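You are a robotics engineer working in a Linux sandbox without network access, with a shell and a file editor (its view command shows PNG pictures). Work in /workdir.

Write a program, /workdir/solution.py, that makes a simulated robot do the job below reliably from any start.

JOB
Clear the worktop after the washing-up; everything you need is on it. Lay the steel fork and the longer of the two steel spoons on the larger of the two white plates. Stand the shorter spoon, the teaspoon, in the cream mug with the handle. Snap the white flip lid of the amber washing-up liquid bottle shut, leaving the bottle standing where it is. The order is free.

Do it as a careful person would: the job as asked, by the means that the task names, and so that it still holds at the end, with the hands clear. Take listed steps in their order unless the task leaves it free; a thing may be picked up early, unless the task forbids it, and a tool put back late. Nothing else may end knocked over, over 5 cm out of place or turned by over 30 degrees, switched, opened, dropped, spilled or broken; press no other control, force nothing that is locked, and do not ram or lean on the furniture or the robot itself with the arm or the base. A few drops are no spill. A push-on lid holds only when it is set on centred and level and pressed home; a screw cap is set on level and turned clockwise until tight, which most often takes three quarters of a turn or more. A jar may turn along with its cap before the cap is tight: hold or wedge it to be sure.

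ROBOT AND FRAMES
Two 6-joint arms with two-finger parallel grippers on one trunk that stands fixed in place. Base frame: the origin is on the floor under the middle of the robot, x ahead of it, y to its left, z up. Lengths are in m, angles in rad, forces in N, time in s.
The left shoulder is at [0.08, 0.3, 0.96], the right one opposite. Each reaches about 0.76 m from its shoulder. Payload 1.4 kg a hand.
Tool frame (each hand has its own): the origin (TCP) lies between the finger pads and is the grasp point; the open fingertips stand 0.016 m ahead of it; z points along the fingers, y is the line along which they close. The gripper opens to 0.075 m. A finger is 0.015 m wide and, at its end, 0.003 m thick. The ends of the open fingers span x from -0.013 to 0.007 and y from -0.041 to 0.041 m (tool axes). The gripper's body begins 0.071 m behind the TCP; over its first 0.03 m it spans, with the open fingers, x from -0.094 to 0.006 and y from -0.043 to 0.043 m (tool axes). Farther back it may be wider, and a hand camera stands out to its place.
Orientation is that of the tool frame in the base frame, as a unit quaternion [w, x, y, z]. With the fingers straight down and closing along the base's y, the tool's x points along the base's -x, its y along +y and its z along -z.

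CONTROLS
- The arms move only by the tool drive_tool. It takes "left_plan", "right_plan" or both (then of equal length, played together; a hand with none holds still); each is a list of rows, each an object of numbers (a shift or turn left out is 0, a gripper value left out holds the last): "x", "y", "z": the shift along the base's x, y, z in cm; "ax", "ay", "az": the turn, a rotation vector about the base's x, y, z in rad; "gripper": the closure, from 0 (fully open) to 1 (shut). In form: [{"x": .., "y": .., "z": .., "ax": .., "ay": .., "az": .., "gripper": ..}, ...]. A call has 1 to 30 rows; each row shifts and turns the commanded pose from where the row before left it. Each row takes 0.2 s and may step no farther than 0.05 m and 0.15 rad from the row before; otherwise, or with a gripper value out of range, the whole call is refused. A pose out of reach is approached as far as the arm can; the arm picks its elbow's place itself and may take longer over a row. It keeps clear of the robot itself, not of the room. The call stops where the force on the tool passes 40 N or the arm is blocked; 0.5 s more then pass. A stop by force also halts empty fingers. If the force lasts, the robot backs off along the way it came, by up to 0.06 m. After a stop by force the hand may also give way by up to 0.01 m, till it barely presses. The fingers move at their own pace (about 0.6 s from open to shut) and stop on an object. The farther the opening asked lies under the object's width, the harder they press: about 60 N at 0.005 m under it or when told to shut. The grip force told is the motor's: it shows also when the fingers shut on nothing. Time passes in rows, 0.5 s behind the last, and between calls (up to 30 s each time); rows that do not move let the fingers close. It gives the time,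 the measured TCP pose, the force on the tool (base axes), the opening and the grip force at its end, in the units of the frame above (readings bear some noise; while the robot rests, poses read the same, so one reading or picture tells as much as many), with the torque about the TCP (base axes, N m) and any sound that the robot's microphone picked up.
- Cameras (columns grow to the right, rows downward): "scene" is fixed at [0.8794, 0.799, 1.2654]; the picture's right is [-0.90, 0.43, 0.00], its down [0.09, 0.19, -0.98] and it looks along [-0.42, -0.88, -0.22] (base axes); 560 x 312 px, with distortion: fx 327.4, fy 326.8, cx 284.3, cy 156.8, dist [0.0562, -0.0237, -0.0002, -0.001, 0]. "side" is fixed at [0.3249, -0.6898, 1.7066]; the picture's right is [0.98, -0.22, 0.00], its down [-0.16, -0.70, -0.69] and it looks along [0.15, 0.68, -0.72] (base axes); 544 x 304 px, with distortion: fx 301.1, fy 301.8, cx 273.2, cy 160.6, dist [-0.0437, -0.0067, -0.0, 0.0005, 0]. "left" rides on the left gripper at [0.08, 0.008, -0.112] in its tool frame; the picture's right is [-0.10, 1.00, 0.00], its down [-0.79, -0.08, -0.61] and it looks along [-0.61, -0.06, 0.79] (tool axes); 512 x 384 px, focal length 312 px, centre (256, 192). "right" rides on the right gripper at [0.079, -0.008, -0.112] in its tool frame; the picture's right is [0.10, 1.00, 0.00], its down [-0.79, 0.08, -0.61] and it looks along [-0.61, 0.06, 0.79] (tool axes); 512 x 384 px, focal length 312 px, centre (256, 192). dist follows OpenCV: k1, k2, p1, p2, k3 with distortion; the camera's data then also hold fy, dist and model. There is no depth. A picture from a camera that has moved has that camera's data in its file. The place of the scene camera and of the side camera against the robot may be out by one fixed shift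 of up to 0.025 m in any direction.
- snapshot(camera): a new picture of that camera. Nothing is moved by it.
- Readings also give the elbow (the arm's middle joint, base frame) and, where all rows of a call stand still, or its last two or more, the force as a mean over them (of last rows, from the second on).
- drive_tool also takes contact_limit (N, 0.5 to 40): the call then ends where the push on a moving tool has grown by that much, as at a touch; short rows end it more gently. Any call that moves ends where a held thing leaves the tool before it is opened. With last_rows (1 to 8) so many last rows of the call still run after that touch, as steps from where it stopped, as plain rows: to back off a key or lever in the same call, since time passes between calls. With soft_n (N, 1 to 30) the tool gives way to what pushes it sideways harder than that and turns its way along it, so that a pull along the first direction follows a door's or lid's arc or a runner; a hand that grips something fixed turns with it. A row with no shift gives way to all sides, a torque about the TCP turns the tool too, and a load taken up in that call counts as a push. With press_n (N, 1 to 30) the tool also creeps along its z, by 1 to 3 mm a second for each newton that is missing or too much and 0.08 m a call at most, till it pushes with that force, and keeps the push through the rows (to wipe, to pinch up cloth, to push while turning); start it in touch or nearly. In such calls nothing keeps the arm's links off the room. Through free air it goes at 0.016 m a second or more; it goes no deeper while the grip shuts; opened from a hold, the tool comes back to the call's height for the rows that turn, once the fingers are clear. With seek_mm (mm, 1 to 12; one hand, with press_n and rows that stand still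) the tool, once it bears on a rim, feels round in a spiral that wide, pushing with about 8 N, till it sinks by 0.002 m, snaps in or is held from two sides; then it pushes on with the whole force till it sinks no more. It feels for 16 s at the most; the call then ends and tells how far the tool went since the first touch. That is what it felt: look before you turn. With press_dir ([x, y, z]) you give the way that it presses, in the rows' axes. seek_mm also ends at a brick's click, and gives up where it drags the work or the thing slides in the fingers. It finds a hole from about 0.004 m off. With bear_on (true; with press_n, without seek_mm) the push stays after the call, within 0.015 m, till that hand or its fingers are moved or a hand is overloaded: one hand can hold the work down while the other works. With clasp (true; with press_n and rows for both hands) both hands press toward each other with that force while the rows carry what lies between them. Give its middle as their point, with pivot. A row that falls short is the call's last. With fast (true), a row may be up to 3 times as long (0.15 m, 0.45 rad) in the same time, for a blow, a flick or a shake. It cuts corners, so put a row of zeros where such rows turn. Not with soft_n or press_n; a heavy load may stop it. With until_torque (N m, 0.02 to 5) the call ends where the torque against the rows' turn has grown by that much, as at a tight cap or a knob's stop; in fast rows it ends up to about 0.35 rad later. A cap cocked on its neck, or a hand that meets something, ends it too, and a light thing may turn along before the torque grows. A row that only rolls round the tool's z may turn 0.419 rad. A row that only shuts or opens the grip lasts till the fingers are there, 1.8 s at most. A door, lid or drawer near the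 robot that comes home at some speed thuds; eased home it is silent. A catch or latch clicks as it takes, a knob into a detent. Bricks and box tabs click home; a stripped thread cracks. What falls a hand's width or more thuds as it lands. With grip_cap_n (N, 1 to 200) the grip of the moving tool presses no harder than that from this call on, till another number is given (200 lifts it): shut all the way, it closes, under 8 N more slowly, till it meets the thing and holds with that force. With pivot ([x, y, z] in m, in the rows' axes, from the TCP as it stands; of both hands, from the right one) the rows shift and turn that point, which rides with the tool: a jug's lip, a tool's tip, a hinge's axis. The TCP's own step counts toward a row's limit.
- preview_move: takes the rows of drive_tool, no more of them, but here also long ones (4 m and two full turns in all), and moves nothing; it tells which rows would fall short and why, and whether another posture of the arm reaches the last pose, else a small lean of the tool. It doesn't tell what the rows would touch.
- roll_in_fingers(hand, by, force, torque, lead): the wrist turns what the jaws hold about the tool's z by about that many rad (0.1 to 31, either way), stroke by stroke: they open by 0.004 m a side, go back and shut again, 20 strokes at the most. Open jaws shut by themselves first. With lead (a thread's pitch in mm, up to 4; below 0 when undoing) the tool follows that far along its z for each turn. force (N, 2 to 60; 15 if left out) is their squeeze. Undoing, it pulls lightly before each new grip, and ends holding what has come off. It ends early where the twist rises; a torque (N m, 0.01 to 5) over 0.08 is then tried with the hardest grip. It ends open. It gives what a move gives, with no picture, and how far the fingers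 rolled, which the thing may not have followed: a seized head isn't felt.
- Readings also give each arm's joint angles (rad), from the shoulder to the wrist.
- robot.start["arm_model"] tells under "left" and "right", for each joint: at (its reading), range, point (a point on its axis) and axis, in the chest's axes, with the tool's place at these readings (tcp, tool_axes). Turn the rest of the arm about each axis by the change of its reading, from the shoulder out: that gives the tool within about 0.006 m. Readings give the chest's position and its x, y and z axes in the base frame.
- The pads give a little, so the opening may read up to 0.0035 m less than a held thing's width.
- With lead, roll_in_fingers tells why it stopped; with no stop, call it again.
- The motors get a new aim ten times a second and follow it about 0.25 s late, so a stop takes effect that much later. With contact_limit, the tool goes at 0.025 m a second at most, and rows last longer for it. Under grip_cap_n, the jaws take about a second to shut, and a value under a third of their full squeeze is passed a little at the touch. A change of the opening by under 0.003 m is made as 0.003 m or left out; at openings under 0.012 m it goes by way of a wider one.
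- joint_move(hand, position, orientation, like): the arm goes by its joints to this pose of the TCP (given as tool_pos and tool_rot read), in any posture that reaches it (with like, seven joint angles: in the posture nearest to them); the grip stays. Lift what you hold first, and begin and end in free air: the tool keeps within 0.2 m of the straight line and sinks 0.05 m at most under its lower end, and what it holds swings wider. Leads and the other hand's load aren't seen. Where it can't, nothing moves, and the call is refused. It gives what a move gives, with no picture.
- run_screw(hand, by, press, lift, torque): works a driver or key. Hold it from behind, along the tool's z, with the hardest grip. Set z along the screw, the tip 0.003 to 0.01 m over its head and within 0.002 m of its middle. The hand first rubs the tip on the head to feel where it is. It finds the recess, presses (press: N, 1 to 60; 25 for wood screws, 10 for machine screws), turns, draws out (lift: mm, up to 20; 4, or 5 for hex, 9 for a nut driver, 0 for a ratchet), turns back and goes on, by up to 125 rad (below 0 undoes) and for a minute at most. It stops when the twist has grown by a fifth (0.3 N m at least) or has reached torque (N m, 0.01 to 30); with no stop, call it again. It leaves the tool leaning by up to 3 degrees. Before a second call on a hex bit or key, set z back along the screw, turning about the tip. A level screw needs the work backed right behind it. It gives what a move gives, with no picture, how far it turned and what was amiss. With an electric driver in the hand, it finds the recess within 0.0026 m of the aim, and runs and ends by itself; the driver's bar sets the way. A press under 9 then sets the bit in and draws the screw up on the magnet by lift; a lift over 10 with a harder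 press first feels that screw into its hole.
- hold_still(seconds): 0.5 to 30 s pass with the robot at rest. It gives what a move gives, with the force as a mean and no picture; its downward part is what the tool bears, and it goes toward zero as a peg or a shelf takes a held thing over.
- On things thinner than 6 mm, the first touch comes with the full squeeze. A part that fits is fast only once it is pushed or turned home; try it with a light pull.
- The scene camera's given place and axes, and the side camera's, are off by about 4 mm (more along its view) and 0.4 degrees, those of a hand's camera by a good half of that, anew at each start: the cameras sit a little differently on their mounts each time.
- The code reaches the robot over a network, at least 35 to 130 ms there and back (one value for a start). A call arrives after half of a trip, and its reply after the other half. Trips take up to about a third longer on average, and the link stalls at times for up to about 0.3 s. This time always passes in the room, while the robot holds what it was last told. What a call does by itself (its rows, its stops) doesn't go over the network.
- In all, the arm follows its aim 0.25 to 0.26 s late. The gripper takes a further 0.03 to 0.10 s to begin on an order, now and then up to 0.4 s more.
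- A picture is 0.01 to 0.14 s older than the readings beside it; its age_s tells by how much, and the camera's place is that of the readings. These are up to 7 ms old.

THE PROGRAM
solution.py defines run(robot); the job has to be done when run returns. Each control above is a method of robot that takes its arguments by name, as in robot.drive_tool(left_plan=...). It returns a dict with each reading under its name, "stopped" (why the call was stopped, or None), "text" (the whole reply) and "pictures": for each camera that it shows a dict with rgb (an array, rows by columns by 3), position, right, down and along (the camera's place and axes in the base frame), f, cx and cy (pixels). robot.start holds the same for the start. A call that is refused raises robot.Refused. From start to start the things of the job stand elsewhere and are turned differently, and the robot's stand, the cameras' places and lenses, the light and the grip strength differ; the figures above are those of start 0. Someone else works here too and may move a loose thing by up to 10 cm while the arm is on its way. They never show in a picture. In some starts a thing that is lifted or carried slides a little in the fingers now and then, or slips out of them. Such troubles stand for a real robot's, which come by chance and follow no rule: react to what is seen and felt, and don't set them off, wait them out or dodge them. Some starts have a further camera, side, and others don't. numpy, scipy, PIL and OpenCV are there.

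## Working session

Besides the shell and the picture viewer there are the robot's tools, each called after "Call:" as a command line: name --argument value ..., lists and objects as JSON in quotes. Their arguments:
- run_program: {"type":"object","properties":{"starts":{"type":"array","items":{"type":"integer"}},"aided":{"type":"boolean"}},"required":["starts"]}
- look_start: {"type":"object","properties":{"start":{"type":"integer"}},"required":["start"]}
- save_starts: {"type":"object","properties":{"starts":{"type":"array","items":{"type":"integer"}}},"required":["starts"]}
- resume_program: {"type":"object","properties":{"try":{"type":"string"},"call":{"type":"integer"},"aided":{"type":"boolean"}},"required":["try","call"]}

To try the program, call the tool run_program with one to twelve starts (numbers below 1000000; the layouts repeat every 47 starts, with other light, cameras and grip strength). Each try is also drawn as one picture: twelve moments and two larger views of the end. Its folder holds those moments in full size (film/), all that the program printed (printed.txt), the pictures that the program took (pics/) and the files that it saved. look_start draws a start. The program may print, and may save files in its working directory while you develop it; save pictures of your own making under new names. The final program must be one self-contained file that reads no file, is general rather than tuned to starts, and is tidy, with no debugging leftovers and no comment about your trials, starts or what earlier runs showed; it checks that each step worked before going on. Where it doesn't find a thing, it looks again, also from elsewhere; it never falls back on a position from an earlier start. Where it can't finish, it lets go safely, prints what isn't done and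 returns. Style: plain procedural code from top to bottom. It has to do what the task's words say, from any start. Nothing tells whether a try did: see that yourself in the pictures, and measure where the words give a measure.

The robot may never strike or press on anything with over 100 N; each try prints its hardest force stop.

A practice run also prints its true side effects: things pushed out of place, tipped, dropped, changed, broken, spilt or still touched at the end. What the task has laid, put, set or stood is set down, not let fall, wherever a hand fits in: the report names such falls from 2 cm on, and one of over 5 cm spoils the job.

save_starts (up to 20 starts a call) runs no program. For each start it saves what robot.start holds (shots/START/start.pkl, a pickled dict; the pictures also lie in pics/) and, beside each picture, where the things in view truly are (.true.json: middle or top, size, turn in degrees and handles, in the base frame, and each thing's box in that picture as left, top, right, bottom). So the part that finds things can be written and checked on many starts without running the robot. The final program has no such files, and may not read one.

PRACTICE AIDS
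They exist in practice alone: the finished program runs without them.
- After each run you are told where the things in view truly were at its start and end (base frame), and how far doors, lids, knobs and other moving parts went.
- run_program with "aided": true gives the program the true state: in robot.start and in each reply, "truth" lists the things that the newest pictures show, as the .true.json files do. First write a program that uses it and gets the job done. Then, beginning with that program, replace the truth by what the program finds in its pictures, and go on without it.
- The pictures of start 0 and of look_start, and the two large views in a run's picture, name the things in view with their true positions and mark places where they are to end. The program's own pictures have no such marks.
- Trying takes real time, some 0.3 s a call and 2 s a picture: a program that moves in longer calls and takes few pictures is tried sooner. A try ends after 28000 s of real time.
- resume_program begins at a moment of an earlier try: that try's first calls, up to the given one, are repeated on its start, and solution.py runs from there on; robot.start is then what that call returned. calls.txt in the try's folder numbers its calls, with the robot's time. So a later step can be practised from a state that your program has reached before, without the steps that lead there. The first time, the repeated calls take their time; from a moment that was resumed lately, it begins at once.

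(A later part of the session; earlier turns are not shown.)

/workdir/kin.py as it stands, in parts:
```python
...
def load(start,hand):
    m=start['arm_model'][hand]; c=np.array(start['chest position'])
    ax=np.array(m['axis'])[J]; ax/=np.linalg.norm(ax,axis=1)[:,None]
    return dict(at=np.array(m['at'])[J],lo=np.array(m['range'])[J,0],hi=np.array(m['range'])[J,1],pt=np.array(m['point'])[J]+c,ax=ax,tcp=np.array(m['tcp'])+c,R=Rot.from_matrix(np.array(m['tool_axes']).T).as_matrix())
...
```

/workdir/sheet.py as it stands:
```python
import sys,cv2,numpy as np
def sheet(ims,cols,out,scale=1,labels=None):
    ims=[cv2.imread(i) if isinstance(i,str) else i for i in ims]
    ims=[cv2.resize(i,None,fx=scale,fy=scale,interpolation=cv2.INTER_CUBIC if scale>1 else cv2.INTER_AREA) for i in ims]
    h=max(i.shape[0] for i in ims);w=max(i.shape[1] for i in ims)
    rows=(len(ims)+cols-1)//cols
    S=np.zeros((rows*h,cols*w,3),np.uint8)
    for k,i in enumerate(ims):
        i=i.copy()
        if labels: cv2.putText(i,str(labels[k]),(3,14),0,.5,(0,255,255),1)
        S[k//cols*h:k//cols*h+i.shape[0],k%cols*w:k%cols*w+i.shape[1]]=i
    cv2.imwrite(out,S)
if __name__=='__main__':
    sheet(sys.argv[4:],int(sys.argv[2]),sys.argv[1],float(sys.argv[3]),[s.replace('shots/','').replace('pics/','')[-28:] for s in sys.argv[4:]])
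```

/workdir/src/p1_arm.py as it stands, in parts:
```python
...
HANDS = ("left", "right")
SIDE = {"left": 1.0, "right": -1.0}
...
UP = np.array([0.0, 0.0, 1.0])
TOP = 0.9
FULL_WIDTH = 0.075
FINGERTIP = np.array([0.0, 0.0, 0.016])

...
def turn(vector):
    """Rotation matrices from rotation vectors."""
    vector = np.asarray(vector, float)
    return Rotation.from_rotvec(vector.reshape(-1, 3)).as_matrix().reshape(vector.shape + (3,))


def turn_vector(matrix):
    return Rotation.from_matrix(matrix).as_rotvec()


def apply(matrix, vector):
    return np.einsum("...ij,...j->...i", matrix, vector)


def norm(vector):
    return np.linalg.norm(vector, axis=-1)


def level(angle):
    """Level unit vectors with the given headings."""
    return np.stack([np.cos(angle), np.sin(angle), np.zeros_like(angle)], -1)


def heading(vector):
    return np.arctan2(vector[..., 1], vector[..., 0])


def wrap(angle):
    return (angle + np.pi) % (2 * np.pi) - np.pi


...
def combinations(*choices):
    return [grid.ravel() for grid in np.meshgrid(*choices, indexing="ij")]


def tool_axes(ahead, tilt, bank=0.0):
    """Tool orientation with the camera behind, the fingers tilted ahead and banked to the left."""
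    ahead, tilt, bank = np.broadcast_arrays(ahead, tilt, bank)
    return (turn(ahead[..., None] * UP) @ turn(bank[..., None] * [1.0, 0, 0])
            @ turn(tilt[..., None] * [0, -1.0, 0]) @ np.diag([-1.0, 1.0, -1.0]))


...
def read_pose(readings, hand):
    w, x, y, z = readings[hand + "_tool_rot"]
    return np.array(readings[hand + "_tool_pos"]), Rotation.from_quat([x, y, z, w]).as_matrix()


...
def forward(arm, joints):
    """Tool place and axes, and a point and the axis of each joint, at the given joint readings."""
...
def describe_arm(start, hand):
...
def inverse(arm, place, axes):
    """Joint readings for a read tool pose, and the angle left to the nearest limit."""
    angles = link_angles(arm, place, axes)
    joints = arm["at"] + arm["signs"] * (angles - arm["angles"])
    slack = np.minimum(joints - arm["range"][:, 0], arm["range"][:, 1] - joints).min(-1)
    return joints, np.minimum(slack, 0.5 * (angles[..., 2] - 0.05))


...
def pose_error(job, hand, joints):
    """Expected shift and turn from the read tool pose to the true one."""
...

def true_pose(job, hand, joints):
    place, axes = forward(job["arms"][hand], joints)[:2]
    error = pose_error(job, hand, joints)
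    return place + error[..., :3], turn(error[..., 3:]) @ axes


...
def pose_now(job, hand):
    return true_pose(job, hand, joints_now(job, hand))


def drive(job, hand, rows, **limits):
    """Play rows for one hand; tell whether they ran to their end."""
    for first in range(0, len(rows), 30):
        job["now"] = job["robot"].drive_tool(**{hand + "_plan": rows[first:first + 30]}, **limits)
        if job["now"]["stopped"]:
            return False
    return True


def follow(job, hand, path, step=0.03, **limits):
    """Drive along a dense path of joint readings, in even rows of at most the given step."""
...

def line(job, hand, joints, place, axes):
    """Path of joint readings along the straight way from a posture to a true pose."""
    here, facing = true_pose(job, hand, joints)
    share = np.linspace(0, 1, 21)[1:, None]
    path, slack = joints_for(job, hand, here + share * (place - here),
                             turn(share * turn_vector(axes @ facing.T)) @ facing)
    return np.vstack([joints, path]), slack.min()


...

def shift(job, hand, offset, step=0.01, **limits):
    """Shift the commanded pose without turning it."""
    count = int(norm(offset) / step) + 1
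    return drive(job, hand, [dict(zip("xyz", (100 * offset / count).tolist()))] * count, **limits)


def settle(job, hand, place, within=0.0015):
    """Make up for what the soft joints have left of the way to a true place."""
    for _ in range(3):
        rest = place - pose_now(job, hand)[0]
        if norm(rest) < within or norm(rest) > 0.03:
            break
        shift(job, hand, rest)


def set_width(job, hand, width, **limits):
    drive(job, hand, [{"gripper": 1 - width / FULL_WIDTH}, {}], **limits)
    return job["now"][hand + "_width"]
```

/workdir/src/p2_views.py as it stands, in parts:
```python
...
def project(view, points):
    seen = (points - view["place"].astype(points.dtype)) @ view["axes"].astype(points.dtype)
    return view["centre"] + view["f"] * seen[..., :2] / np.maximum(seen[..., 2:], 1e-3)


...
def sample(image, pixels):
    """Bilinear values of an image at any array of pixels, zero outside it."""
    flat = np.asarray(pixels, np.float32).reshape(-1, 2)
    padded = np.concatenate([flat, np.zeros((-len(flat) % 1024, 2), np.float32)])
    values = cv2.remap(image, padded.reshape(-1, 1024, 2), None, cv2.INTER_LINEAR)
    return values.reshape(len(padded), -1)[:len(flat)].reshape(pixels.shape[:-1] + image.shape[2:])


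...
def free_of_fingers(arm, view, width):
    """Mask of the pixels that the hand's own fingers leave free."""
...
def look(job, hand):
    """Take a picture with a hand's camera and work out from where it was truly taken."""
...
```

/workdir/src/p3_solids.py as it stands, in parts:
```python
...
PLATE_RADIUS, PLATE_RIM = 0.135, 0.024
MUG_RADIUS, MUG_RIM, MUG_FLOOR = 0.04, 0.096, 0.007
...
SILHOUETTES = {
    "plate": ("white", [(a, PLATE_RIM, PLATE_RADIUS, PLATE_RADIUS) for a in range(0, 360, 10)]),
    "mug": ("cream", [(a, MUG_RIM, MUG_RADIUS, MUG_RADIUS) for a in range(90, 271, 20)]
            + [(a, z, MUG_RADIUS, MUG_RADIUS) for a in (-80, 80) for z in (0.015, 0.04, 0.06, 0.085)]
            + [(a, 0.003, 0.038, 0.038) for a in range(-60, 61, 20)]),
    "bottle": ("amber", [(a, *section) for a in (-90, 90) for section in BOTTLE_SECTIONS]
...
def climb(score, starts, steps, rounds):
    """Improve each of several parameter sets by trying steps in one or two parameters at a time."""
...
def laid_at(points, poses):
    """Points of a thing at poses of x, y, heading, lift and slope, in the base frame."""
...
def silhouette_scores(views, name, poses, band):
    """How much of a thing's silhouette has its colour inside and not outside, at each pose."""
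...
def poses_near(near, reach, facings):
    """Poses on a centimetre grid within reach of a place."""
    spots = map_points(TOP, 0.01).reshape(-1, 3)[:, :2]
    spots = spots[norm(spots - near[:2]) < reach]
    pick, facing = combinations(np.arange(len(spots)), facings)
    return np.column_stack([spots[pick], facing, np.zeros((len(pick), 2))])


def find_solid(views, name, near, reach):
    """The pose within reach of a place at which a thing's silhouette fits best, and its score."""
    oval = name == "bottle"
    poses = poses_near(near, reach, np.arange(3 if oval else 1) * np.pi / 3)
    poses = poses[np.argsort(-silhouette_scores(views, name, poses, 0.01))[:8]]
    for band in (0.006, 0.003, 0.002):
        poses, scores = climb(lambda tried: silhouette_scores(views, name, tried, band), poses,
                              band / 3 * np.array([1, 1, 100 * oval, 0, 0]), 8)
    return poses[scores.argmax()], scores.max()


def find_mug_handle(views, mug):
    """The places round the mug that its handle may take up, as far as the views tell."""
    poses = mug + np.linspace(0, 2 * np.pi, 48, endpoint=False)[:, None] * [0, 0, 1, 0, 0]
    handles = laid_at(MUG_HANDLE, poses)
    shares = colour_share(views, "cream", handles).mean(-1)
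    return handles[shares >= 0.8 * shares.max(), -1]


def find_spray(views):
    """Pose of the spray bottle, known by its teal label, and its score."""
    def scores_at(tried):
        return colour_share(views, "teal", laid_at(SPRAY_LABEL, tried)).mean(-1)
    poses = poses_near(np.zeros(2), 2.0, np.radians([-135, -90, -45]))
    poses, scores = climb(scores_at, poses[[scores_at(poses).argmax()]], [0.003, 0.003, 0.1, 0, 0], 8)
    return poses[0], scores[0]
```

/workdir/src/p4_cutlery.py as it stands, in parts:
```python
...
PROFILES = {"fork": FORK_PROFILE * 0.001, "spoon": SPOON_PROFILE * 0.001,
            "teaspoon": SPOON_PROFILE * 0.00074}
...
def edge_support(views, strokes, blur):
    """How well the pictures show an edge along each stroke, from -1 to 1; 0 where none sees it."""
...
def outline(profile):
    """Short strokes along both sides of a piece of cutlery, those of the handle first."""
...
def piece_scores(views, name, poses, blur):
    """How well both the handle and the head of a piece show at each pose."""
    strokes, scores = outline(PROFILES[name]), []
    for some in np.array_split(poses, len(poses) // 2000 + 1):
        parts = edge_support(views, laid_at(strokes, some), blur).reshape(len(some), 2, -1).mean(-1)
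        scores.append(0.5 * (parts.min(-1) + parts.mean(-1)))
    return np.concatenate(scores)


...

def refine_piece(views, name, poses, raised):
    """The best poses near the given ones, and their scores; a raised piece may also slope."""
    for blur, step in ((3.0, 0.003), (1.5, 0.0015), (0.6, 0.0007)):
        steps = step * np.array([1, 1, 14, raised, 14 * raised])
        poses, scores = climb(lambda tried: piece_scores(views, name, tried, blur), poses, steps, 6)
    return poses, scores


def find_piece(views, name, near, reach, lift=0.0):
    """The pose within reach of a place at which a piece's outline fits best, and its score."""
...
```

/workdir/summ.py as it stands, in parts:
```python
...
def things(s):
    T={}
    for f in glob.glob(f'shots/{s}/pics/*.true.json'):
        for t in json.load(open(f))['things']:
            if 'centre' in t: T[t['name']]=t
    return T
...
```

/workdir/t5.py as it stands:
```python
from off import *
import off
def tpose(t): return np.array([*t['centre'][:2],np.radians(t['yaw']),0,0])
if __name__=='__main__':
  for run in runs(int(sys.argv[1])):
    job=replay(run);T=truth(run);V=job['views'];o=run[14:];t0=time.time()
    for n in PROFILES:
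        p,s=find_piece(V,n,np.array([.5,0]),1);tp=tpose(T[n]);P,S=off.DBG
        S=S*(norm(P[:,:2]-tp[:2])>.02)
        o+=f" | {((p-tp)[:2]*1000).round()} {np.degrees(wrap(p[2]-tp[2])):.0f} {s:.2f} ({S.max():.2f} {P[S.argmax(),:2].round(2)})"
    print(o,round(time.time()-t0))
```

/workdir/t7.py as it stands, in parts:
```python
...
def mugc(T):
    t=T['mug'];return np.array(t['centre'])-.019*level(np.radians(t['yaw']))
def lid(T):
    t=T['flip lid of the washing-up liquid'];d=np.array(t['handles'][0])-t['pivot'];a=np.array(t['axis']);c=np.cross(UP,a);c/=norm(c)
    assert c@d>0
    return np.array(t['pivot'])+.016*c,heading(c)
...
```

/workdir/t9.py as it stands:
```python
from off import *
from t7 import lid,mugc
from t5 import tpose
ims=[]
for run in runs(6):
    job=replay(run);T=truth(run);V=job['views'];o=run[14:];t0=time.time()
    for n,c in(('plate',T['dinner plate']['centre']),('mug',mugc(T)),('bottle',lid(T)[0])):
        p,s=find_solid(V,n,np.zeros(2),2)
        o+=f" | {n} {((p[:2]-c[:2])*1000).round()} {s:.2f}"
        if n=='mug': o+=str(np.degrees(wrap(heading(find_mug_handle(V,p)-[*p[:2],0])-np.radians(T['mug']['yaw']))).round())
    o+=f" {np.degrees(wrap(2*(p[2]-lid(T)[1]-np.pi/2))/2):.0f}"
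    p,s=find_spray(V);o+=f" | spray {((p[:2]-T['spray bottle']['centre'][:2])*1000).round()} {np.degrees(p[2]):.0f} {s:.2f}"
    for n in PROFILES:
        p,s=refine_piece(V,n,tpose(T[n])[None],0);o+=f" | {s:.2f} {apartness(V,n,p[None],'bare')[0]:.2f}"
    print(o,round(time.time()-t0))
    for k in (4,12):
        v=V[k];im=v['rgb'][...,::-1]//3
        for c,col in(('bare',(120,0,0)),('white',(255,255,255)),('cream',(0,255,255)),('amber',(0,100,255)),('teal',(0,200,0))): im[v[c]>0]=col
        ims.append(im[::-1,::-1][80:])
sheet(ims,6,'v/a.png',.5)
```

```bash
cd /workdir
cat > t10.py <<'EOF'
from off import *
from t7 import lid
st=pickle.load(open('shots/0/start.pkl','rb'));A={h:describe_arm(st,h) for h in HANDS}
print(A['left']['range'],A['left']['lengths'],A['left']['wrist'],A['left']['points'])
for s in range(37):
    c,h=lid(things(s));hand='left' if c[1]>0 else 'right';arm=A[hand]
    out=heading(c-arm['points'][0]);o=f"{s} r={norm((c-arm['points'][0])[:2]):.3f} dir={np.degrees(wrap(h-out)):.0f}"
    for ex,z in((0,1.103),(.025,1.135)):
        for rolls in([0],np.radians([-45,45]),np.radians([-90,90])):
            p,y,r=combinations(np.radians(np.arange(-20,80,2.)),np.radians(np.arange(-30,31,5.)),rolls)
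            ax=tool_axes(out+y,np.pi/2-p)@turn(r[:,None]*UP);tip=np.r_[c[:2],z]+ex*level(out)
            q,sl=inverse(arm,tip-ax@FINGERTIP,ax);ok=sl>.05
            o+=f" {np.degrees(p[ok].max()):.0f}" if ok.any() else ' --'
        o+=' |'
    print(o)
EOF
python t10.py
```

```text
[[-2.583  3.019]
 [-1.536  2.059]
 [ 0.035  3.054]
 [-1.536  1.536]
 [ 0.035  3.107]
 [-2.059  2.059]] [0.264 0.252 0.074] [-0.044  0.    -0.166] [[0.06  0.3   0.919]
 [0.08  0.3   0.96 ]
 [0.117 0.3   1.222]
 [0.349 0.301 1.125]
 [0.389 0.302 1.051]
 [0.35  0.302 1.016]]
0 r=0.709 dir=-26 14 16 24 | 2 4 12 |
1 r=0.725 dir=36 10 12 20 | -4 0 6 |
2 r=0.666 dir=150 22 26 32 | 12 16 24 |
3 r=0.664 dir=-90 22 26 34 | 14 16 24 |
4 r=0.735 dir=-1 6 10 16 | -8 -6 2 |
5 r=0.681 dir=-97 20 22 30 | 10 12 20 |
6 r=0.721 dir=162 10 14 20 | -2 0 8 |
7 r=0.686 dir=-57 18 22 28 | 8 12 18 |
8 r=0.729 dir=-108 8 12 18 | -6 -2 4 |
9 r=0.653 dir=163 26 28 36 | 16 18 26 |
10 r=0.699 dir=168 16 18 26 | 4 8 16 |
11 r=0.721 dir=-105 10 14 20 | -2 0 8 |
12 r=0.725 dir=103 8 12 20 | -4 0 6 |
13 r=0.710 dir=121 12 16 24 | 2 4 12 |
14 r=0.695 dir=6 16 20 26 | 6 10 16 |
15 r=0.686 dir=-104 18 22 28 | 8 12 18 |
16 r=0.697 dir=-171 16 20 26 | 6 8 16 |
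17 r=0.704 dir=-49 14 18 24 | 4 6 14 |
18 r=0.741 dir=90 4 8 14 | -12 -8 -2 |
19 r=0.692 dir=175 18 20 28 | 6 10 16 |
20 r=0.708 dir=42 14 16 24 | 2 6 12 |
21 r=0.675 dir=97 20 24 32 | 10 14 22 |
22 r=0.689 dir=77 18 20 28 | 8 10 18 |
23 r=0.718 dir=72 10 14 22 | -2 2 8 |
24 r=0.726 dir=-4 8 12 20 | -4 -2 6 |
25 r=0.651 dir=-131 26 28 36 | 16 20 26 |
26 r=0.714 dir=-7 12 14 22 | 0 4 10 |
27 r=0.738 dir=-150 6 8 16 | -10 -6 0 |
28 r=0.694 dir=-67 16 20 26 | 6 10 16 |
29 r=0.733 dir=-90 6 10 18 | -8 -4 4 |
30 r=0.735 dir=87 6 10 16 | -8 -6 2 |
31 r=0.665 dir=-90 22 26 34 | 14 16 24 |
32 r=0.713 dir=103 12 16 22 | 0 4 10 |
33 r=0.648 dir=117 26 30 36 | 16 20 28 |
34 r=0.718 dir=31 10 14 22 | -2 2 10 |
35 r=0.657 dir=157 24 28 34 | 14 18 26 |
36 r=0.741 dir=-0 4 8 14 | -12 -8 -2 |
```

```bash
cd /workdir; python - <<'EOF'
s=open('src/p1_arm.py').read()
s=s.replace('FINGERTIP = np.array([0.0, 0.0, 0.016])','FINGERTIP = np.array([0.002, 0.0, 0.016])')
s=s.replace('''def tool_axes(ahead''','''def frame(place, axes=np.eye(3)):
    """Frames, as 4 x 4 matrices, from their places and axes."""
    shape = np.broadcast_shapes(np.shape(place)[:-1], axes.shape[:-2])
    frames = np.tile(np.eye(4), shape + (1, 1))
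    frames[..., :3, :3], frames[..., :3, 3] = axes, place
    return frames


def parts(frames):
    return frames[..., :3, 3], frames[..., :3, :3]


def carried(frames, points):
    """Where a list of points, given in a frame's own axes, lies for each of the frames."""
    return apply(frames[..., None, :3, :3], points) + frames[..., None, :3, 3]


def raised(frames, height):
    return frame(height * UP) @ frames


def backed(frames, distance):
    return frames @ frame(-distance * UP)


def tool_axes(ahead''')
a=s.index('def true_pose');b=s.index('def drive(')
s=s[:a]+'''def true_tool(job, hand, joints):
    place, axes = forward(job["arms"][hand], joints)[:2]
    error = pose_error(job, hand, joints)
    return frame(place + error[..., :3], turn(error[..., 3:]) @ axes)


def joints_for(job, hand, tools):
    """Joint readings that bring the tool truly to the given frames, and their slack."""
    arm, (place, axes) = job["arms"][hand], parts(tools)
    joints, slack = inverse(arm, place, axes)
    for _ in range(2):
        error = pose_error(job, hand, joints)
        joints, slack = inverse(arm, place - error[..., :3], turn(-error[..., 3:]) @ axes)
    return joints, slack


def joints_now(job, hand):
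    return inverse(job["arms"][hand], *read_pose(job["now"], hand))[0]


def tool_now(job, hand):
    return true_tool(job, hand, joints_now(job, hand))


'''+s[b:]
a=s.index('def line(');b=s.index('def shift(')
s=s[:a]+'''def straight(first, last, count):
    """Frames along the straight way between two frames."""
    (here, facing), (place, axes) = parts(first), parts(last)
    share = np.linspace(0, 1, count)[:, None]
    return frame(here + share * (place - here), turn(share * turn_vector(axes @ facing.T)) @ facing)


def move_through(job, hand, tools, step=0.02, **limits):
    """Drive the tool straight from one true frame to the next."""
    ways = [straight(*ends, 20)[1:] for ends in zip([tool_now(job, hand), *tools], tools)]
    path = np.vstack([joints_now(job, hand), joints_for(job, hand, np.concatenate(ways))[0]])
    return follow(job, hand, path, step, **limits)


'''+s[b:]
s=s.replace('place - pose_now(job, hand)[0]','place - parts(tool_now(job, hand))[0]')
open('src/p1_arm.py','w').write(s)
s=open('src/p4_cutlery.py').read()
s=s.replace('poses, raised):','poses, aloft):').replace('raised, 14 * raised','aloft, 14 * aloft').replace('a raised piece may','a piece off the worktop may')
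s=s.replace('''        parts = edge_support(views, laid_at(strokes, some), blur).reshape(len(some), 2, -1).mean(-1)
        scores.append(0.5 * (parts.min(-1) + parts.mean(-1)))''','''        both = edge_support(views, laid_at(strokes, some), blur).reshape(len(some), 2, -1).mean(-1)
        scores.append(0.5 * (both.min(-1) + both.mean(-1)))''')
open('src/p4_cutlery.py','w').write(s)
open('src/p5_ways.py','w').write('''

# ---------------------------------------------------------------- keeping clear of things

# Balls that cover the hand: x, y and z in the tool's frame, and the radius.
FINGER_BALLS = np.array([[0.001, 0.001, 0.01, 0.005], [-0.003, 0.0, -0.002, 0.009],
                         [-0.01, 0.001, -0.02, 0.016], [-0.008, 0.008, -0.046, 0.02],
                         [-0.04, 0.004, -0.046, 0.02], [-0.074, 0.002, -0.048, 0.018]])
HAND_BALLS = np.array([[x, y, -0.078, 0.022] for x in (-0.012, -0.044, -0.076) for y in (-0.03, 0.03)]
                      + [[-0.044, 0, -0.125, 0.034], [-0.044, 0, -0.166, 0.04],
                         [0.085, 0, -0.118, 0.025], [0.04, 0, -0.115, 0.014]])
LINK_RADIUS = 0.044
NARROW = 0.026
# Upright posts that cover each thing: x and y in its own frame, height of the top, and radius.
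POSTS = {"plate": [[0, 0, PLATE_RIM, PLATE_RADIUS]], "mug": [[0, 0, MUG_RIM, MUG_RADIUS]],
         "bottle": [[0, 0, 0.17, 0.04], [0, 0, 0.235, 0.022]],
         "spray": [[-0.028, 0, 0.17, 0.032], [0, 0, 0.27, 0.032], [0.03, 0, 0.27, 0.032]],
         **{name: [[x, 0, z + 0.001, y] for x, y, z in outline(profile)[::2, 1]]
            for name, profile in PROFILES.items()}}


def piece_frame(poses):
    """Frames of pieces at poses of x, y, heading, lift and slope."""
    x, y, facing, lift, slope = np.moveaxis(poses, -1, 0)
    axes = turn(facing[..., None] * UP) @ turn(slope[..., None] * [0, -1.0, 0])
    return frame(np.stack([x, y, TOP + lift], -1), axes)


def posts(job, skip):
    """The posts of all known things but some, in the base frame."""
    found = [np.zeros((1, 4))]
    for name, thing in job["things"].items():
        if name not in skip:
            own = np.array(POSTS[name])
            found.append(np.column_stack([laid_at(own[:, :3], thing["pose"]), own[:, 3]]))
            found.append(np.insert(thing.get("handle", np.zeros((0, 3))), 3, 0.018, axis=1))
    return np.vstack(found)


def post_gaps(job, points, skip):
    """Distance of each point from the nearest post."""
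    standing = posts(job, skip)
    away = points[..., None, :] - standing[:, :3]
    aside, above = norm(away[..., :2]) - standing[:, 3], away[..., 2]
    return np.hypot(np.maximum(aside, 0), np.maximum(above, 0)).min(-1)


def clearance(job, hand, joints, width, skip=(), load=None):
    """Least gap that an arm and its load, a piece's name and frame in the hand, leave to the
    worktop and to things. An arm that works on the skipped things may bring its fingertips down."""
    fingers = (FINGER_BALLS + [0, width / 2, 0, 0])[:, None] * [[1, 1, 1, 1], [1, -1, 1, 1]]
    balls = np.vstack([fingers.reshape(-1, 4), HAND_BALLS])
    if load:
        profile = PROFILES[load[0]]
        piece = np.column_stack([carried(load[1], profile * [1, 0, 1]), 0.8 * profile[:, 1]])
        balls = np.vstack([piece, balls])
    tools, points = true_tool(job, hand, joints), forward(job["arms"][hand], joints)[2]
    links = np.concatenate([np.linspace(points[..., 2, :], points[..., 3, :], 5, axis=-2),
                            points[..., 4:5, :]], -2)
    centres = np.concatenate([carried(tools, balls[:, :3]), links], -2)
    radii = np.r_[balls[:, 3], [LINK_RADIUS] * 6]
    heights = (centres[..., 2] - TOP - radii)[..., -(len(HAND_BALLS) + 12) if skip else 0:]
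    return np.minimum((post_gaps(job, centres, skip) - radii).min(-1), heights.min(-1))


def strain(job, hand, tools, *body):
    """How near each tool frame is to the arm's limits and to things; infinite where too near."""
    joints, slack = joints_for(job, hand, tools)
    costs, within = np.full(slack.shape, np.inf), slack > 0.04
    if within.any():
        batches = np.array_split(joints[within], within.sum() // 500 + 1)
        gaps = np.concatenate([clearance(job, hand, some, *body) for some in batches])
        costs[within] = np.where(gaps > 0.004, 0.03 / slack[within] + 0.012 / (gaps + 1e-9), np.inf)
    return costs


def station(job, hand, swing, reach, height, tilt, twist=0.0):
    """Tool frames by swing away from the robot's middle, reach, height over the worktop, tilt and
    twist of the fingers, the angles in degrees."""
    swing, reach, height, tilt, twist = np.broadcast_arrays(swing, reach, height, tilt, twist)
    ahead = SIDE[hand] * np.radians(swing)
    place = reach[..., None] * level(ahead) + (TOP + height[..., None]) * UP
    twisted = turn(-SIDE[hand] * np.radians(twist)[..., None] * UP)
    return frame(job["arms"][hand]["points"][0] * [1, 1, 0] + place,
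                 tool_axes(ahead, np.radians(tilt)) @ twisted)


def travel(job, hand, tool, load=None):
    """Go to a tool frame through free air, by a detour if need be; tell whether it got there."""
    first, last = joints_now(job, hand), joints_for(job, hand, tool)[0]
    swing, reach, height = combinations(np.arange(-55, 40, 15), [0.2, 0.3, 0.42], [0.12, 0.2, 0.28])
    vias, slack = joints_for(job, hand, station(job, hand, swing, reach, height, 280 * height - 18))
    vias[:, 5] = 0.5 * (first[5] + last[5])
    vias = np.vstack([0.5 * (first + last), vias[slack > 0.04]])
    paths = np.concatenate([np.linspace(first, vias, 12, axis=1), np.linspace(vias, last, 12, axis=1)], 1)
    gaps = clearance(job, hand, paths, job["now"][hand + "_width"], (), load)
    costs = norm(np.diff(paths, axis=1)).sum(-1) + (np.maximum(0.035 - gaps, 0) ** 2).sum(-1) / 0.025**2
    costs[gaps.min(-1) < min(0.005, gaps[0, 0] - 0.002)] = np.inf
    return np.isfinite(costs.min()) and follow(job, hand, paths[costs.argmin()], 0.02 if load else 0.03)


def park(job, hand):
    """Take a hand out of the way, clear of the worktop."""
    rest = station(job, hand, 35, 0.2, 0.15, 20)
    if norm(parts(tool_now(job, hand) - rest)[0]) > 0.03:
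        travel(job, hand, rest)


def look_at(job, hand, points, others=(), load=None):
    """Take a picture that shows the points well, from another place than the other views."""
    arm = job["arms"][hand]
    bearing = SIDE[hand] * np.degrees(heading(points.mean(0) - arm["points"][0]))
    swing, reach, height, tilt = combinations(
        np.clip(bearing + np.arange(-24, 25, 8), -50, 35), np.arange(0.2, 0.58, 0.06),
        np.arange(0.1, 0.33, 0.04), np.arange(10, 85, 10))
    tools = station(job, hand, swing, reach, height, tilt)
    mounted = dict(job["views"][0], place=arm["camera"], axes=arm["camera_axes"])
    width = job["now"][hand + "_width"]
    free = cv2.blur(free_of_fingers(arm, mounted, width), (31, 31), borderType=cv2.BORDER_CONSTANT)
    shown = sample(free, project(mounted, carried(np.linalg.inv(tools), points))).mean(-1) / 255
    eyes = carried(tools, arm["camera"][None])[:, 0]
    sight = eyes - points.mean(0)
    costs = 6 * (1 - shown) + 3 * np.maximum(norm(sight), 0.22) - sight[:, 2] / norm(sight)
    for view in others:
        costs += 1.5 * np.exp(-(norm(eyes - view["place"]) / 0.08) ** 2)
    costs += strain(job, hand, tools, width, (), load)
    travel(job, hand, tools[costs.argmin()], load)
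    return look(job, hand)
''')
open('src/p6_things.py','w').write('''

# ---------------------------------------------------------------- knowing where things are

# Stations from which each hand looks the worktop over.
SURVEY = [(22, 0.22, 0.165, 16, 0), (-6, 0.22, 0.165, 16, 0), (-34, 0.25, 0.175, 18, 0),
          (-36, 0.29, 0.22, 33, 25), (-10, 0.25, 0.22, 33, 0), (18, 0.26, 0.22, 33, -20)]
MIDDLE = np.array([0.5, 0.0])


def survey(job):
    """Look the whole worktop over with both hands and return the views."""
    first = len(job["views"])
    for hand in HANDS:
        set_width(job, hand, 0)
        for settings in SURVEY:
            travel(job, hand, station(job, hand, *settings))
            look(job, hand)
        park(job, hand)
    return job["views"][first:]


def note(job, name, views, near=MIDDLE, reach=1.0, lift=0.0):
    """Search the views for a thing near a place, note its pose and tell whether it was found."""
    if name in PROFILES:
        pose, score = find_piece(views, name, near, reach, lift)
    elif name == "spray":
        pose, score = find_spray(views)
    else:
        pose, score = find_solid(views, name, near, reach)
    print("note", name, pose.round(3), round(float(score), 2))
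    if score < (0.35 if name in PROFILES else 0.22):
        return False
    job["things"][name] = {"pose": pose, "views": list(views)}
    if name == "mug":
        job["things"][name]["handle"] = find_mug_handle(views, pose)
    return True


def begin(robot):
    """Set up what the program knows and draw both hands back and up from the worktop's edge."""
    job = {"robot": robot, "now": robot.start, "views": [], "ties": [], "things": {},
           "arms": {hand: describe_arm(robot.start, hand) for hand in HANDS}}
    for hand in HANDS:
        way = parts(tool_now(job, hand))[0] - job["arms"][hand]["points"][0]
        swing = SIDE[hand] * np.degrees(heading(way))
        move_through(job, hand, [station(job, hand, swing, 0.2, 0.13, 10)], 0.03)
        park(job, hand)
    return job
''')
open('src/p7_handling.py','w').write('''

# ---------------------------------------------------------------- handling the cutlery

GRIP_AT = {"fork": -0.012, "spoon": -0.012, "teaspoon": -0.028}
HOVER, CARRY = 0.075, 0.043


def grasps(name):
    """Tool frames, in a piece's frame, that pinch its handle with the fingertips on the worktop,
    and how awkward each is."""
    flip, tilt, bank = combinations([0, np.pi], np.radians(np.arange(-30, 41, 10)),
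                                    np.radians([-22, -15, -8, 0, 8, 15, 22]))
    axes, profile = tool_axes(flip, tilt, bank), PROFILES[name]
    height = np.interp(GRIP_AT[name], profile[:, 0], profile[:, 2])
    tips = [GRIP_AT[name], 0, height] - height * axes[..., 2] / axes[:, 2:, 2]
    return frame(tips - axes @ FINGERTIP, axes), 1.5 * tilt**2 + 10 * bank**2


def plate_goals(job):
    """Frames in which a piece lies across the plate, beside its middle, and what each costs."""
    facing, aside = combinations(np.radians(np.arange(0, 360, 15)), [-0.04, -0.025, 0.025, 0.04])
    middles = job["things"]["plate"]["pose"][:2] + aside[:, None] * level(facing + np.pi / 2)[:, :2]
    poses = np.column_stack([middles, facing, 0.0125 + 0.14 * np.abs(aside), 0 * aside - 0.03])
    ends = piece_frame(poses)
    return raised(ends, CARRY - 0.016), ends, 40 * np.abs(aside)


def mug_goals(job):
    """Frames of the teaspoon over the mug and standing in it, and what each pair costs."""
    facing, lean = combinations(np.radians(np.arange(90, 271, 10)), np.radians([0, 8, 15, 22]))
    axes = turn(facing[:, None] * UP) @ turn((np.pi / 2 - lean)[:, None] * [0, 1.0, 0])
    foot = np.r_[job["things"]["mug"]["pose"][:2], TOP] - axes @ [0.07, 0, 0.007]
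    aside = 0.045 * np.tan(lean)[:, None] * level(facing)
    return (frame(foot + (MUG_RIM + 0.018) * UP, axes),
            frame(foot + aside + (MUG_FLOOR + 0.004) * UP, axes), 6 * (lean - 0.15) ** 2)


def goal_costs(job, hand, name, grasp, goals, target):
    """The cost of bringing a piece, held by a grasp, to each of its goals on or in the target."""
    overs, ends, costs = goals
    load = (name, np.linalg.inv(grasp))
    lifted = raised(piece_frame(job["things"][name]["pose"]) @ grasp, CARRY) if name in job["things"] \\
        else tool_now(job, hand)
    way = joints_for(job, hand, overs @ grasp)[0] - joints_for(job, hand, lifted)[0]
    return (costs + 0.3 * norm(way) + 0.5 * strain(job, hand, overs @ grasp, 0, (name,))
            + strain(job, hand, ends @ grasp, NARROW, (name, target), load))


def choose_grasp(job, name, goals, target):
    """The hand and the grasp that take a piece to one of its goals with the most ease, or None."""
    best, least = None, np.inf
    choices, awkward = grasps(name)
    tools = piece_frame(job["things"][name]["pose"]) @ choices
    for hand in HANDS:
        costs = awkward + strain(job, hand, tools, NARROW, (name,))
        costs += 0.3 * strain(job, hand, backed(tools, HOVER), FULL_WIDTH)
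        costs += 0.3 * strain(job, hand, raised(tools, CARRY), 0, (name,))
        for k in np.argsort(costs)[:40]:
            if costs[k] < least:
                cost = costs[k] + goal_costs(job, hand, name, choices[k], goals, target).min()
                if cost < least:
                    best, least = (hand, choices[k]), cost
    global DBG; DBG = least
    return best
''')
EOF
cat > t11.py <<'EOF'
from off import *
import off
from t7 import lid,mugc
from t5 import tpose
st=pickle.load(open('shots/0/start.pkl','rb'))
def tjob(s):
    T=things(s);job={"now":st,"arms":{h:describe_arm(st,h) for h in HANDS},"things":{}}
    for n,k in(('fork','fork'),('spoon','spoon'),('teaspoon','teaspoon'),('plate','dinner plate'),('spray','spray bottle')): job['things'][n]={'pose':tpose(T[k])}
    m=np.r_[mugc(T)[:2],np.radians(T['mug']['yaw']),0,0]
    job['things']['mug']={'pose':m,'handle':laid_at(MUG_HANDLE,m)[-1:]};job['things']['bottle']={'pose':np.r_[lid(T)[0][:2],0,0,0]}
    return job
def gdesc(g):
    z=g[:3,2];f=g[0,0]>0;return f"{'B' if f else 'H'} t{np.degrees(np.arcsin(z[0]*(-1 if f else 1))):.0f} b{np.degrees(np.arcsin(g[2,1])):.0f}"
if __name__=='__main__':
  for s in range(37):
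    job=tjob(s);o=f'{s}';t0=time.time()
    for n in PROFILES:
        G,tg=(mug_goals(job),'mug') if n=='teaspoon' else (plate_goals(job),'plate')
        b=choose_grasp(job,n,G,tg)
        o+=f" | {b[0][0]} {gdesc(b[1])} {off.DBG:.1f}" if b else ' | none'
        if b and tg=='plate':
            e=G[1][goal_costs(job,b[0],n,b[1],G,tg).argmin()];job['things'][n]['pose']=np.r_[e[:2,3],heading(e[:3,0]),.016,-.03]
    print(o,round(time.time()-t0))
EOF
time python t11.py
```

```text
0 | l B t10 b-8 3.9 | l B t20 b-15 4.0 | r H t20 b0 1.8 0
1 | l B t10 b-8 2.9 | l H t0 b15 4.0 | r B t-10 b0 1.6 1
2 | l B t10 b-8 2.7 | l H t-10 b8 3.6 | r B t10 b0 2.1 1
3 | l B t-0 b-22 5.5 | r H t30 b-8 3.4 | r B t10 b-8 2.7 0
4 | l B t20 b-15 5.6 | l B t20 b-22 5.0 | none 0
5 | l B t30 b-15 3.7 | l H t0 b22 5.1 | r H t0 b15 2.7 0
6 | l H t30 b-8 3.1 | l B t30 b-8 3.8 | r H t20 b0 1.8 0
7 | l B t0 b8 2.8 | l H t-10 b15 3.9 | r H t0 b0 2.2 1
8 | l H t10 b-15 3.2 | l H t-10 b15 4.5 | r B t-0 b0 1.7 0
9 | l B t10 b-8 3.8 | l B t20 b-8 3.3 | r B t10 b-8 2.7 0
10 | l B t10 b-8 2.7 | l B t0 b8 3.3 | r H t10 b-15 3.0 1
11 | l B t10 b-8 3.9 | l B t20 b-15 4.0 | r B t10 b0 2.4 0
12 | l B t30 b8 3.2 | l H t30 b15 4.5 | r B t10 b8 2.5 0
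13 | l B t10 b-8 2.7 | l B t20 b-15 4.1 | r H t20 b0 1.9 0
14 | l H t-10 b8 3.0 | l H t-10 b15 4.1 | r H t20 b0 2.2 0
15 | l B t10 b-8 3.8 | l B t20 b-8 3.3 | r B t10 b0 2.4 0
16 | l B t40 b0 3.5 | l H t20 b0 3.1 | r B t10 b-15 3.3 0
17 | l B t10 b-8 3.9 | l B t30 b-8 3.6 | r B t-0 b-8 1.9 0
18 | l B t-10 b8 3.0 | l H t-10 b22 5.1 | r B t-10 b0 1.8 0
19 | r H t40 b0 3.5 | none | r B t-10 b0 1.7 0
20 | l H t40 b-8 4.6 | l H t20 b-8 3.2 | r H t0 b-8 3.0 0
21 | l B t40 b-15 5.5 | l B t0 b22 5.3 | r B t10 b0 2.7 0
22 | l B t-0 b-8 4.9 | l B t20 b-22 5.0 | r H t20 b0 2.0 0
23 | l H t40 b8 3.7 | l B t20 b0 3.2 | none 0
24 | l B t40 b0 3.4 | l B t30 b-8 4.2 | r H t20 b0 1.9 0
25 | l H t20 b0 2.5 | l B t30 b0 3.3 | r B t0 b8 2.2 1
26 | l B t30 b0 3.1 | none | r H t20 b0 1.8 0
27 | l H t20 b0 2.6 | none | r B t-10 b0 1.8 0
28 | l B t10 b-8 2.7 | l H t10 b-15 3.9 | r B t-10 b-8 2.0 1
29 | l H t30 b0 2.9 | l H t20 b-8 3.5 | r H t20 b0 1.8 0
30 | l B t10 b-8 2.7 | l H t0 b8 3.4 | r B t-0 b-8 1.9 1
31 | l B t20 b0 2.5 | l B t20 b0 3.4 | r B t10 b0 2.4 1
32 | l H t10 b-15 3.4 | l H t-10 b15 4.1 | r H t10 b0 2.1 0
33 | l B t10 b-8 3.8 | l B t20 b-8 3.3 | r H t10 b0 1.9 0
34 | l B t10 b-8 2.7 | l H t0 b8 3.1 | r H t20 b0 1.9 1
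35 | l H t10 b0 2.4 | l B t20 b0 3.1 | r B t-0 b-8 1.8 1
36 | l H t30 b0 2.7 | l H t30 b0 3.5 | r B t-10 b0 1.6 1
real	0m17.286s
user	0m17.079s
sys	0m0.400s
```

```bash
cd /workdir; python - <<'EOF'
s=open('src/p5_ways.py').read()
a=s.index('# Upright posts');b=s.index('def piece_frame')
s=s[:a]+'''# Upright posts and tubes that cover each thing: x and y in its own frame, height of the top,
# outer and inner radius.
POSTS = {"plate": [[0, 0, PLATE_RIM, PLATE_RADIUS, 0.09]], "mug": [[0, 0, MUG_RIM, MUG_RADIUS, 0.034]],
         "bottle": [[0, 0, 0.17, 0.04, 0], [0, 0, 0.235, 0.022, 0]],
         "spray": [[-0.028, 0, 0.17, 0.032, 0], [0, 0, 0.27, 0.032, 0], [0.03, 0, 0.27, 0.032, 0]],
         **{name: [[x, 0, z + 0.001, y, 0] for x, y, z in outline(profile)[::2, 1]]
            for name, profile in PROFILES.items()}}


'''+s[b:]
a=s.index('def posts(');b=s.index('def clearance')
s=s[:a]+'''def post_gaps(job, points, skip):
    """Distance of each point from the nearest of all known things but some."""
    gaps = np.full(points.shape[:-1], 1.0)
    for name, thing in job["things"].items():
        own = np.array(POSTS[name])
        near = norm(points[..., :2] - thing["pose"][:2]) < 0.25
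        near &= (points[..., 2] < TOP + own[:, 2].max() + 0.12) & (name not in skip)
        handle = [[*place, 0.018, 0] for place in thing.get("handle", [])]
        posts = np.array([*np.column_stack([laid_at(own[:, :3], thing["pose"]), own[:, 3:]]), *handle])
        away = points[near][:, None] - posts[:, :3]
        out = norm(away[..., :2])
        aside = out - np.clip(out, posts[:, 4], posts[:, 3])
        gaps[near] = np.minimum(gaps[near], np.hypot(aside, np.maximum(away[..., 2], 0)).min(-1))
    return gaps


'''+s[b:]
open('src/p5_ways.py','w').write(s)

s=open('src/p3_solids.py').read()
a=s.index('def find_solid');b=s.index('def find_mug_handle')
s=s[:a]+'''def refine_solid(views, name, poses):
    """The best poses near the given ones, and their scores."""
    for band in (0.006, 0.003, 0.002):
        steps = band / 3 * np.array([1, 1, 100 * (name == "bottle"), 0, 0])
        poses, scores = climb(lambda tried: silhouette_scores(views, name, tried, band), poses, steps, 8)
    return poses, scores


def find_solid(views, name, near, reach):
    """The pose within reach of a place at which a thing's silhouette fits best, and its score."""
    poses = poses_near(near, reach, np.radians([0, 60, 120] if name == "bottle" else [0]))
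    best = np.argsort(-silhouette_scores(views, name, poses, 0.01))[:8]
    poses, scores = refine_solid(views, name, poses[best])
    return poses[scores.argmax()], scores.max()


'''+s[b:]
open('src/p3_solids.py','w').write(s)

s=open('src/p6_things.py').read()
a=s.index('def begin')
s=s[:a]+'''def landmarks(name, pose):
    """Points that a view of the whole thing shows."""
    if name in PROFILES:
        return laid_at(outline(PROFILES[name])[::2, 0], pose)
    angle, height, radius = np.transpose(SILHOUETTES[name][1])[:3]
    return laid_at(radius[:, None] * level(np.radians(angle + 180) - pose[2]) + height[:, None] * UP, pose)


def confirm(job, name, view):
    """Tell whether a new view shows a thing where it was noted, and if so refine its pose."""
    thing = job["things"][name]
    views, pose = thing["views"] + [view], thing["pose"]
    if name in PROFILES:
        pose = refine_piece(views, name, pose[None], pose[3] > 0)[0][0]
        score = edge_support([view], laid_at(outline(PROFILES[name]), pose), 1.5).mean()
    else:
        pose = refine_solid(views, name, pose[None])[0][0]
        score = silhouette_scores([view], name, pose[None], 0.004)[0] / 1.5
    seen = sample(view["free"], project(view, landmarks(name, pose))).mean() / 255
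    print("confirm", name, (pose - thing["pose"]).round(4), round(float(seen), 2), round(float(score / (seen + 1e-6)), 2))
    if seen < 0.15 or score < 0.3 * seen:
        return False
    thing.update(pose=pose, views=views)
    return True


def find_again(job, hand, name, near, load=None):
    """Search for a thing that has left its place, with ever more views, and tell if it was found."""
    del job["things"][name]
    views, around = [], level(np.linspace(0, 2 * np.pi, 12, endpoint=False))
    for attempt in range(4):
        views.append(look_at(job, hand, np.r_[near[:2], TOP] + 0.13 * around, views, load))
        if attempt and note(job, name, views, near, 0.22):
            return True
    return False


def check_place(job, hand, name, load=None):
    """Look at a thing afresh, and search for it if it has been moved."""
    pose = job["things"][name]["pose"]
    view = look_at(job, hand, landmarks(name, pose), load=load)
    return confirm(job, name, view) or find_again(job, hand, name, pose, load)


'''+s[a:]
open('src/p6_things.py','w').write(s)

open('src/p7_handling.py','w').write('''

# ---------------------------------------------------------------- handling the cutlery

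# Places along each handle where it may be pinched, the best first.
GRIP_AT = {"fork": [-0.014, -0.034, 0.004], "spoon": [-0.01, -0.032, 0.014], "teaspoon": [-0.028]}
HOVER, CARRY = 0.075, 0.043


def grasps(name):
    """Tool frames, in a piece's frame, that pinch its handle with the fingertips on the worktop,
    and how awkward each is."""
    along, flip, tilt, bank = combinations(GRIP_AT[name], [0, np.pi], np.radians(np.arange(-30, 41, 10)),
                                           np.radians([-22, -15, -8, 0, 8, 15, 22]))
    axes, profile = tool_axes(flip, tilt, bank), PROFILES[name]
    pinches = np.column_stack([along, 0 * along, np.interp(along, profile[:, 0], profile[:, 2])])
    tips = pinches - pinches[:, 2:] * axes[..., 2] / axes[:, 2:, 2]
    awkward = 1.5 * tilt**2 + 15 * bank**2 + 25 * np.abs(along - along[0])
    return frame(tips - axes @ FINGERTIP, axes), awkward


def crowding(job, name, frames, skip):
    """How near a piece comes to other things in each frame; infinite where too near."""
    profile = PROFILES[name]
    gaps = (post_gaps(job, carried(frames, profile * [1, 0, 0]), skip) - profile[:, 1]).min(-1)
    return np.where(gaps > 0.006, 0.008 / (gaps + 1e-9), np.inf)


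def plate_goals(job, name):
    """Frames of a piece over the plate and lying on it beside its middle, and their costs."""
    facing, aside = combinations(np.radians(np.arange(0, 360, 15)), [-0.036, -0.024, 0.024, 0.036])
    middles = job["things"]["plate"]["pose"][:2] + aside[:, None] * level(facing + np.pi / 2)[:, :2]
    ends = piece_frame(np.column_stack([middles, facing, 0.0125 + 0.14 * np.abs(aside), 0 * aside - 0.03]))
    return raised(ends, CARRY - 0.016), ends, 40 * np.abs(aside) + crowding(job, name, ends, (name, "plate"))


def mug_goals(job, name):
    """Frames of a piece hanging over the mug and standing in it, and their costs."""
    facing, lean = combinations(np.radians(np.arange(90, 271, 10)), np.radians([0, 8, 15, 22]))
    axes = turn(facing[:, None] * UP) @ turn((np.pi / 2 - lean)[:, None] * [0, 1.0, 0])
    foot = np.r_[job["things"]["mug"]["pose"][:2], TOP] - axes @ (PROFILES[name][-1] * [1, 0, 0.7])
    aside = 0.045 * np.tan(lean)[:, None] * level(facing)
    return (frame(foot + (MUG_RIM + 0.018) * UP, axes),
            frame(foot + aside + (MUG_FLOOR + 0.005) * UP, axes), 6 * (lean - 0.15) ** 2)


def goal_costs(job, hand, name, grasp, goals, start):
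    """The cost of bringing a piece, held by a grasp, from a tool frame to each of its goals."""
    overs, ends, costs = goals
    way = joints_for(job, hand, overs @ grasp)[0] - joints_for(job, hand, start)[0]
    return (costs + 0.2 * norm(way) + 0.5 * strain(job, hand, overs @ grasp, 0, (name,))
            + strain(job, hand, ends @ grasp, NARROW, (name,)))


def plans(job, name, goals):
    """Pairs of hand and grasp that can take a piece, and the cost of each for every goal."""
    (choices, awkward), pairs, costs = grasps(name), [None], [goals[2] + np.inf]
    tools = piece_frame(job["things"][name]["pose"]) @ choices
    lifted = raised(tools, CARRY)
    for hand in HANDS:
        taking = awkward + strain(job, hand, tools, NARROW, (name,))
        taking += 0.3 * strain(job, hand, backed(tools, HOVER), FULL_WIDTH)
        taking += 0.3 * strain(job, hand, lifted, 0, (name,))
        for k in np.argsort(taking)[:min(90, np.isfinite(taking).sum())]:
            pairs.append((hand, choices[k]))
            costs.append(taking[k] + goal_costs(job, hand, name, choices[k], goals, lifted[k]))
    return pairs, np.array(costs)
''')
EOF
python - <<'EOF'
s=open('/workdir/t11.py').read()
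s=s[:s.index("if __name__")]+'''if __name__=='__main__':
  for s in (map(int,sys.argv[1:]) if sys.argv[1:] else range(37)):
    job=tjob(s);o=f'{s}';t0=time.time()
    for n in ('spoon','fork','teaspoon'):
        G=mug_goals(job,n) if n=='teaspoon' else plate_goals(job,n)
        P,C=plans(job,n,G);i,j=np.unravel_index(C.argmin(),C.shape);b=P[i]
        o+=f" | {b[0][0]} {gdesc(b[1])} s{b[1][0,3]*1000:.0f} {C.min():.1f}" if b else ' | none'
        if b and n!='teaspoon':
            e=G[1][j];job['things'][n]['pose']=np.r_[e[:2,3],heading(e[:3,0]),.016,-.03]
    print(o,round(time.time()-t0))
'''
open('/workdir/t11.py','w').write(s)
EOF
cd /workdir; time python t11.py
```

```text
0 | l B t20 b-8 s-11 3.7 | l B t20 b-8 s-14 3.8 | r H t40 b0 s-33 3.4 1
1 | l H t0 b8 s-8 2.9 | l B t20 b-15 s-14 4.7 | r B t-10 b0 s-32 1.9 1
2 | l B t20 b0 s-11 2.6 | l B t20 b-8 s-14 3.8 | r B t10 b0 s-28 3.0 1
3 | r H t30 b-8 s-10 3.2 | l H t0 b22 s6 6.6 | r B t10 b0 s-28 3.8 0
4 | l B t20 b-8 s-11 4.0 | l B t30 b-15 s-13 5.0 | none 0
5 | l H t-10 b8 s-7 3.3 | l H t-10 b15 s7 5.7 | r B t-0 b-15 s-30 3.7 0
6 | l B t20 b-8 s-11 3.0 | l H t40 b-8 s-15 4.4 | r H t30 b0 s-32 3.9 1
7 | l B t20 b-8 s-11 2.9 | l H t20 b-8 s-14 3.8 | r B t0 b8 s-30 3.2 1
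8 | l B t20 b-8 s-11 3.0 | l H t20 b-15 s-14 4.5 | r B t-10 b0 s-32 2.1 1
9 | l B t20 b0 s-11 3.3 | l B t10 b-8 s-15 3.4 | r B t10 b-8 s-28 4.1 1
10 | l B t-10 b0 s-13 2.8 | l B t20 b-8 s-14 3.4 | none 1
11 | l B t20 b-8 s-11 3.7 | l B t20 b-8 s-14 3.8 | r B t10 b0 s-28 3.3 1
12 | l B t30 b-8 s-10 3.3 | l B t40 b-8 s-13 4.9 | r B t10 b8 s-28 4.0 1
13 | l B t20 b0 s-11 2.5 | l B t20 b-8 s-14 3.8 | r H t40 b0 s-33 3.1 1
14 | l B t20 b-8 s-11 3.1 | l H t-10 b8 s-11 4.2 | r H t30 b0 s-32 3.6 1
15 | l B t20 b0 s-11 3.3 | l B t10 b-8 s-15 3.3 | r B t10 b0 s-28 3.2 1
16 | l H t20 b0 s-9 2.6 | l B t40 b0 s-13 4.2 | r B t10 b-15 s-28 5.2 1
17 | l B t20 b-8 s-11 3.6 | l B t20 b-8 s-14 3.7 | r B t-0 b-8 s-30 2.4 1
18 | l B t10 b-15 s-11 3.7 | none | r B t-10 b0 s-32 2.0 0
19 | l H t-10 b22 s-7 5.8 | r H t40 b0 s-15 3.9 | r B t-10 b0 s-32 1.9 1
20 | l H t30 b0 s-10 2.7 | l H t30 b-15 s-36 5.3 | none 0
21 | l B t-10 b8 s-13 3.2 | l B t40 b-15 s-13 7.2 | r B t10 b0 s-28 3.5 0
22 | l B t20 b-8 s-11 4.1 | l H t-10 b15 s-11 5.0 | r B t-10 b0 s-32 2.5 0
23 | l B t20 b0 s-11 2.4 | l H t40 b0 s-15 4.1 | none 0
24 | l H t-10 b8 s-7 3.3 | l B t40 b-8 s-13 5.8 | r H t30 b0 s-32 3.8 0
25 | l B t30 b0 s-10 2.7 | l H t20 b0 s-14 2.9 | r B t0 b8 s-30 2.8 1
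26 | l B t0 b15 s-12 3.7 | l B t0 b22 s-16 6.0 | r H t30 b0 s-32 3.3 1
27 | none | l H t20 b0 s-14 2.4 | r B t-10 b0 s-32 2.0 0
28 | l H t20 b0 s-9 2.5 | l B t20 b-8 s-14 3.7 | r B t-10 b-8 s-32 2.5 1
29 | l H t10 b-8 s-9 2.6 | l H t30 b-8 s-15 4.1 | r H t30 b0 s-32 3.7 1
30 | l H t0 b8 s-8 2.9 | l B t10 b-8 s-15 3.3 | r B t-10 b-8 s-32 2.3 1
31 | l B t20 b0 s-11 2.6 | l B t30 b0 s-13 3.4 | r B t10 b0 s-28 3.3 1
32 | l B t20 b-8 s-11 2.8 | l H t20 b-15 s-14 4.6 | none 1
33 | l B t20 b0 s-11 3.3 | l B t10 b-8 s-15 3.4 | r H t30 b0 s-32 3.3 1
34 | l B t20 b0 s-11 2.6 | l B t10 b-8 s-15 3.5 | r H t30 b0 s-32 3.2 1
35 | l B t20 b0 s-11 2.6 | l H t10 b0 s-13 2.9 | r B t-10 b-8 s-32 2.3 1
36 | l B t0 b8 s-12 2.8 | l H t30 b-8 s-15 4.0 | r B t-10 b0 s-32 1.9 1
real	0m25.413s
user	0m25.514s
sys	0m0.084s
```

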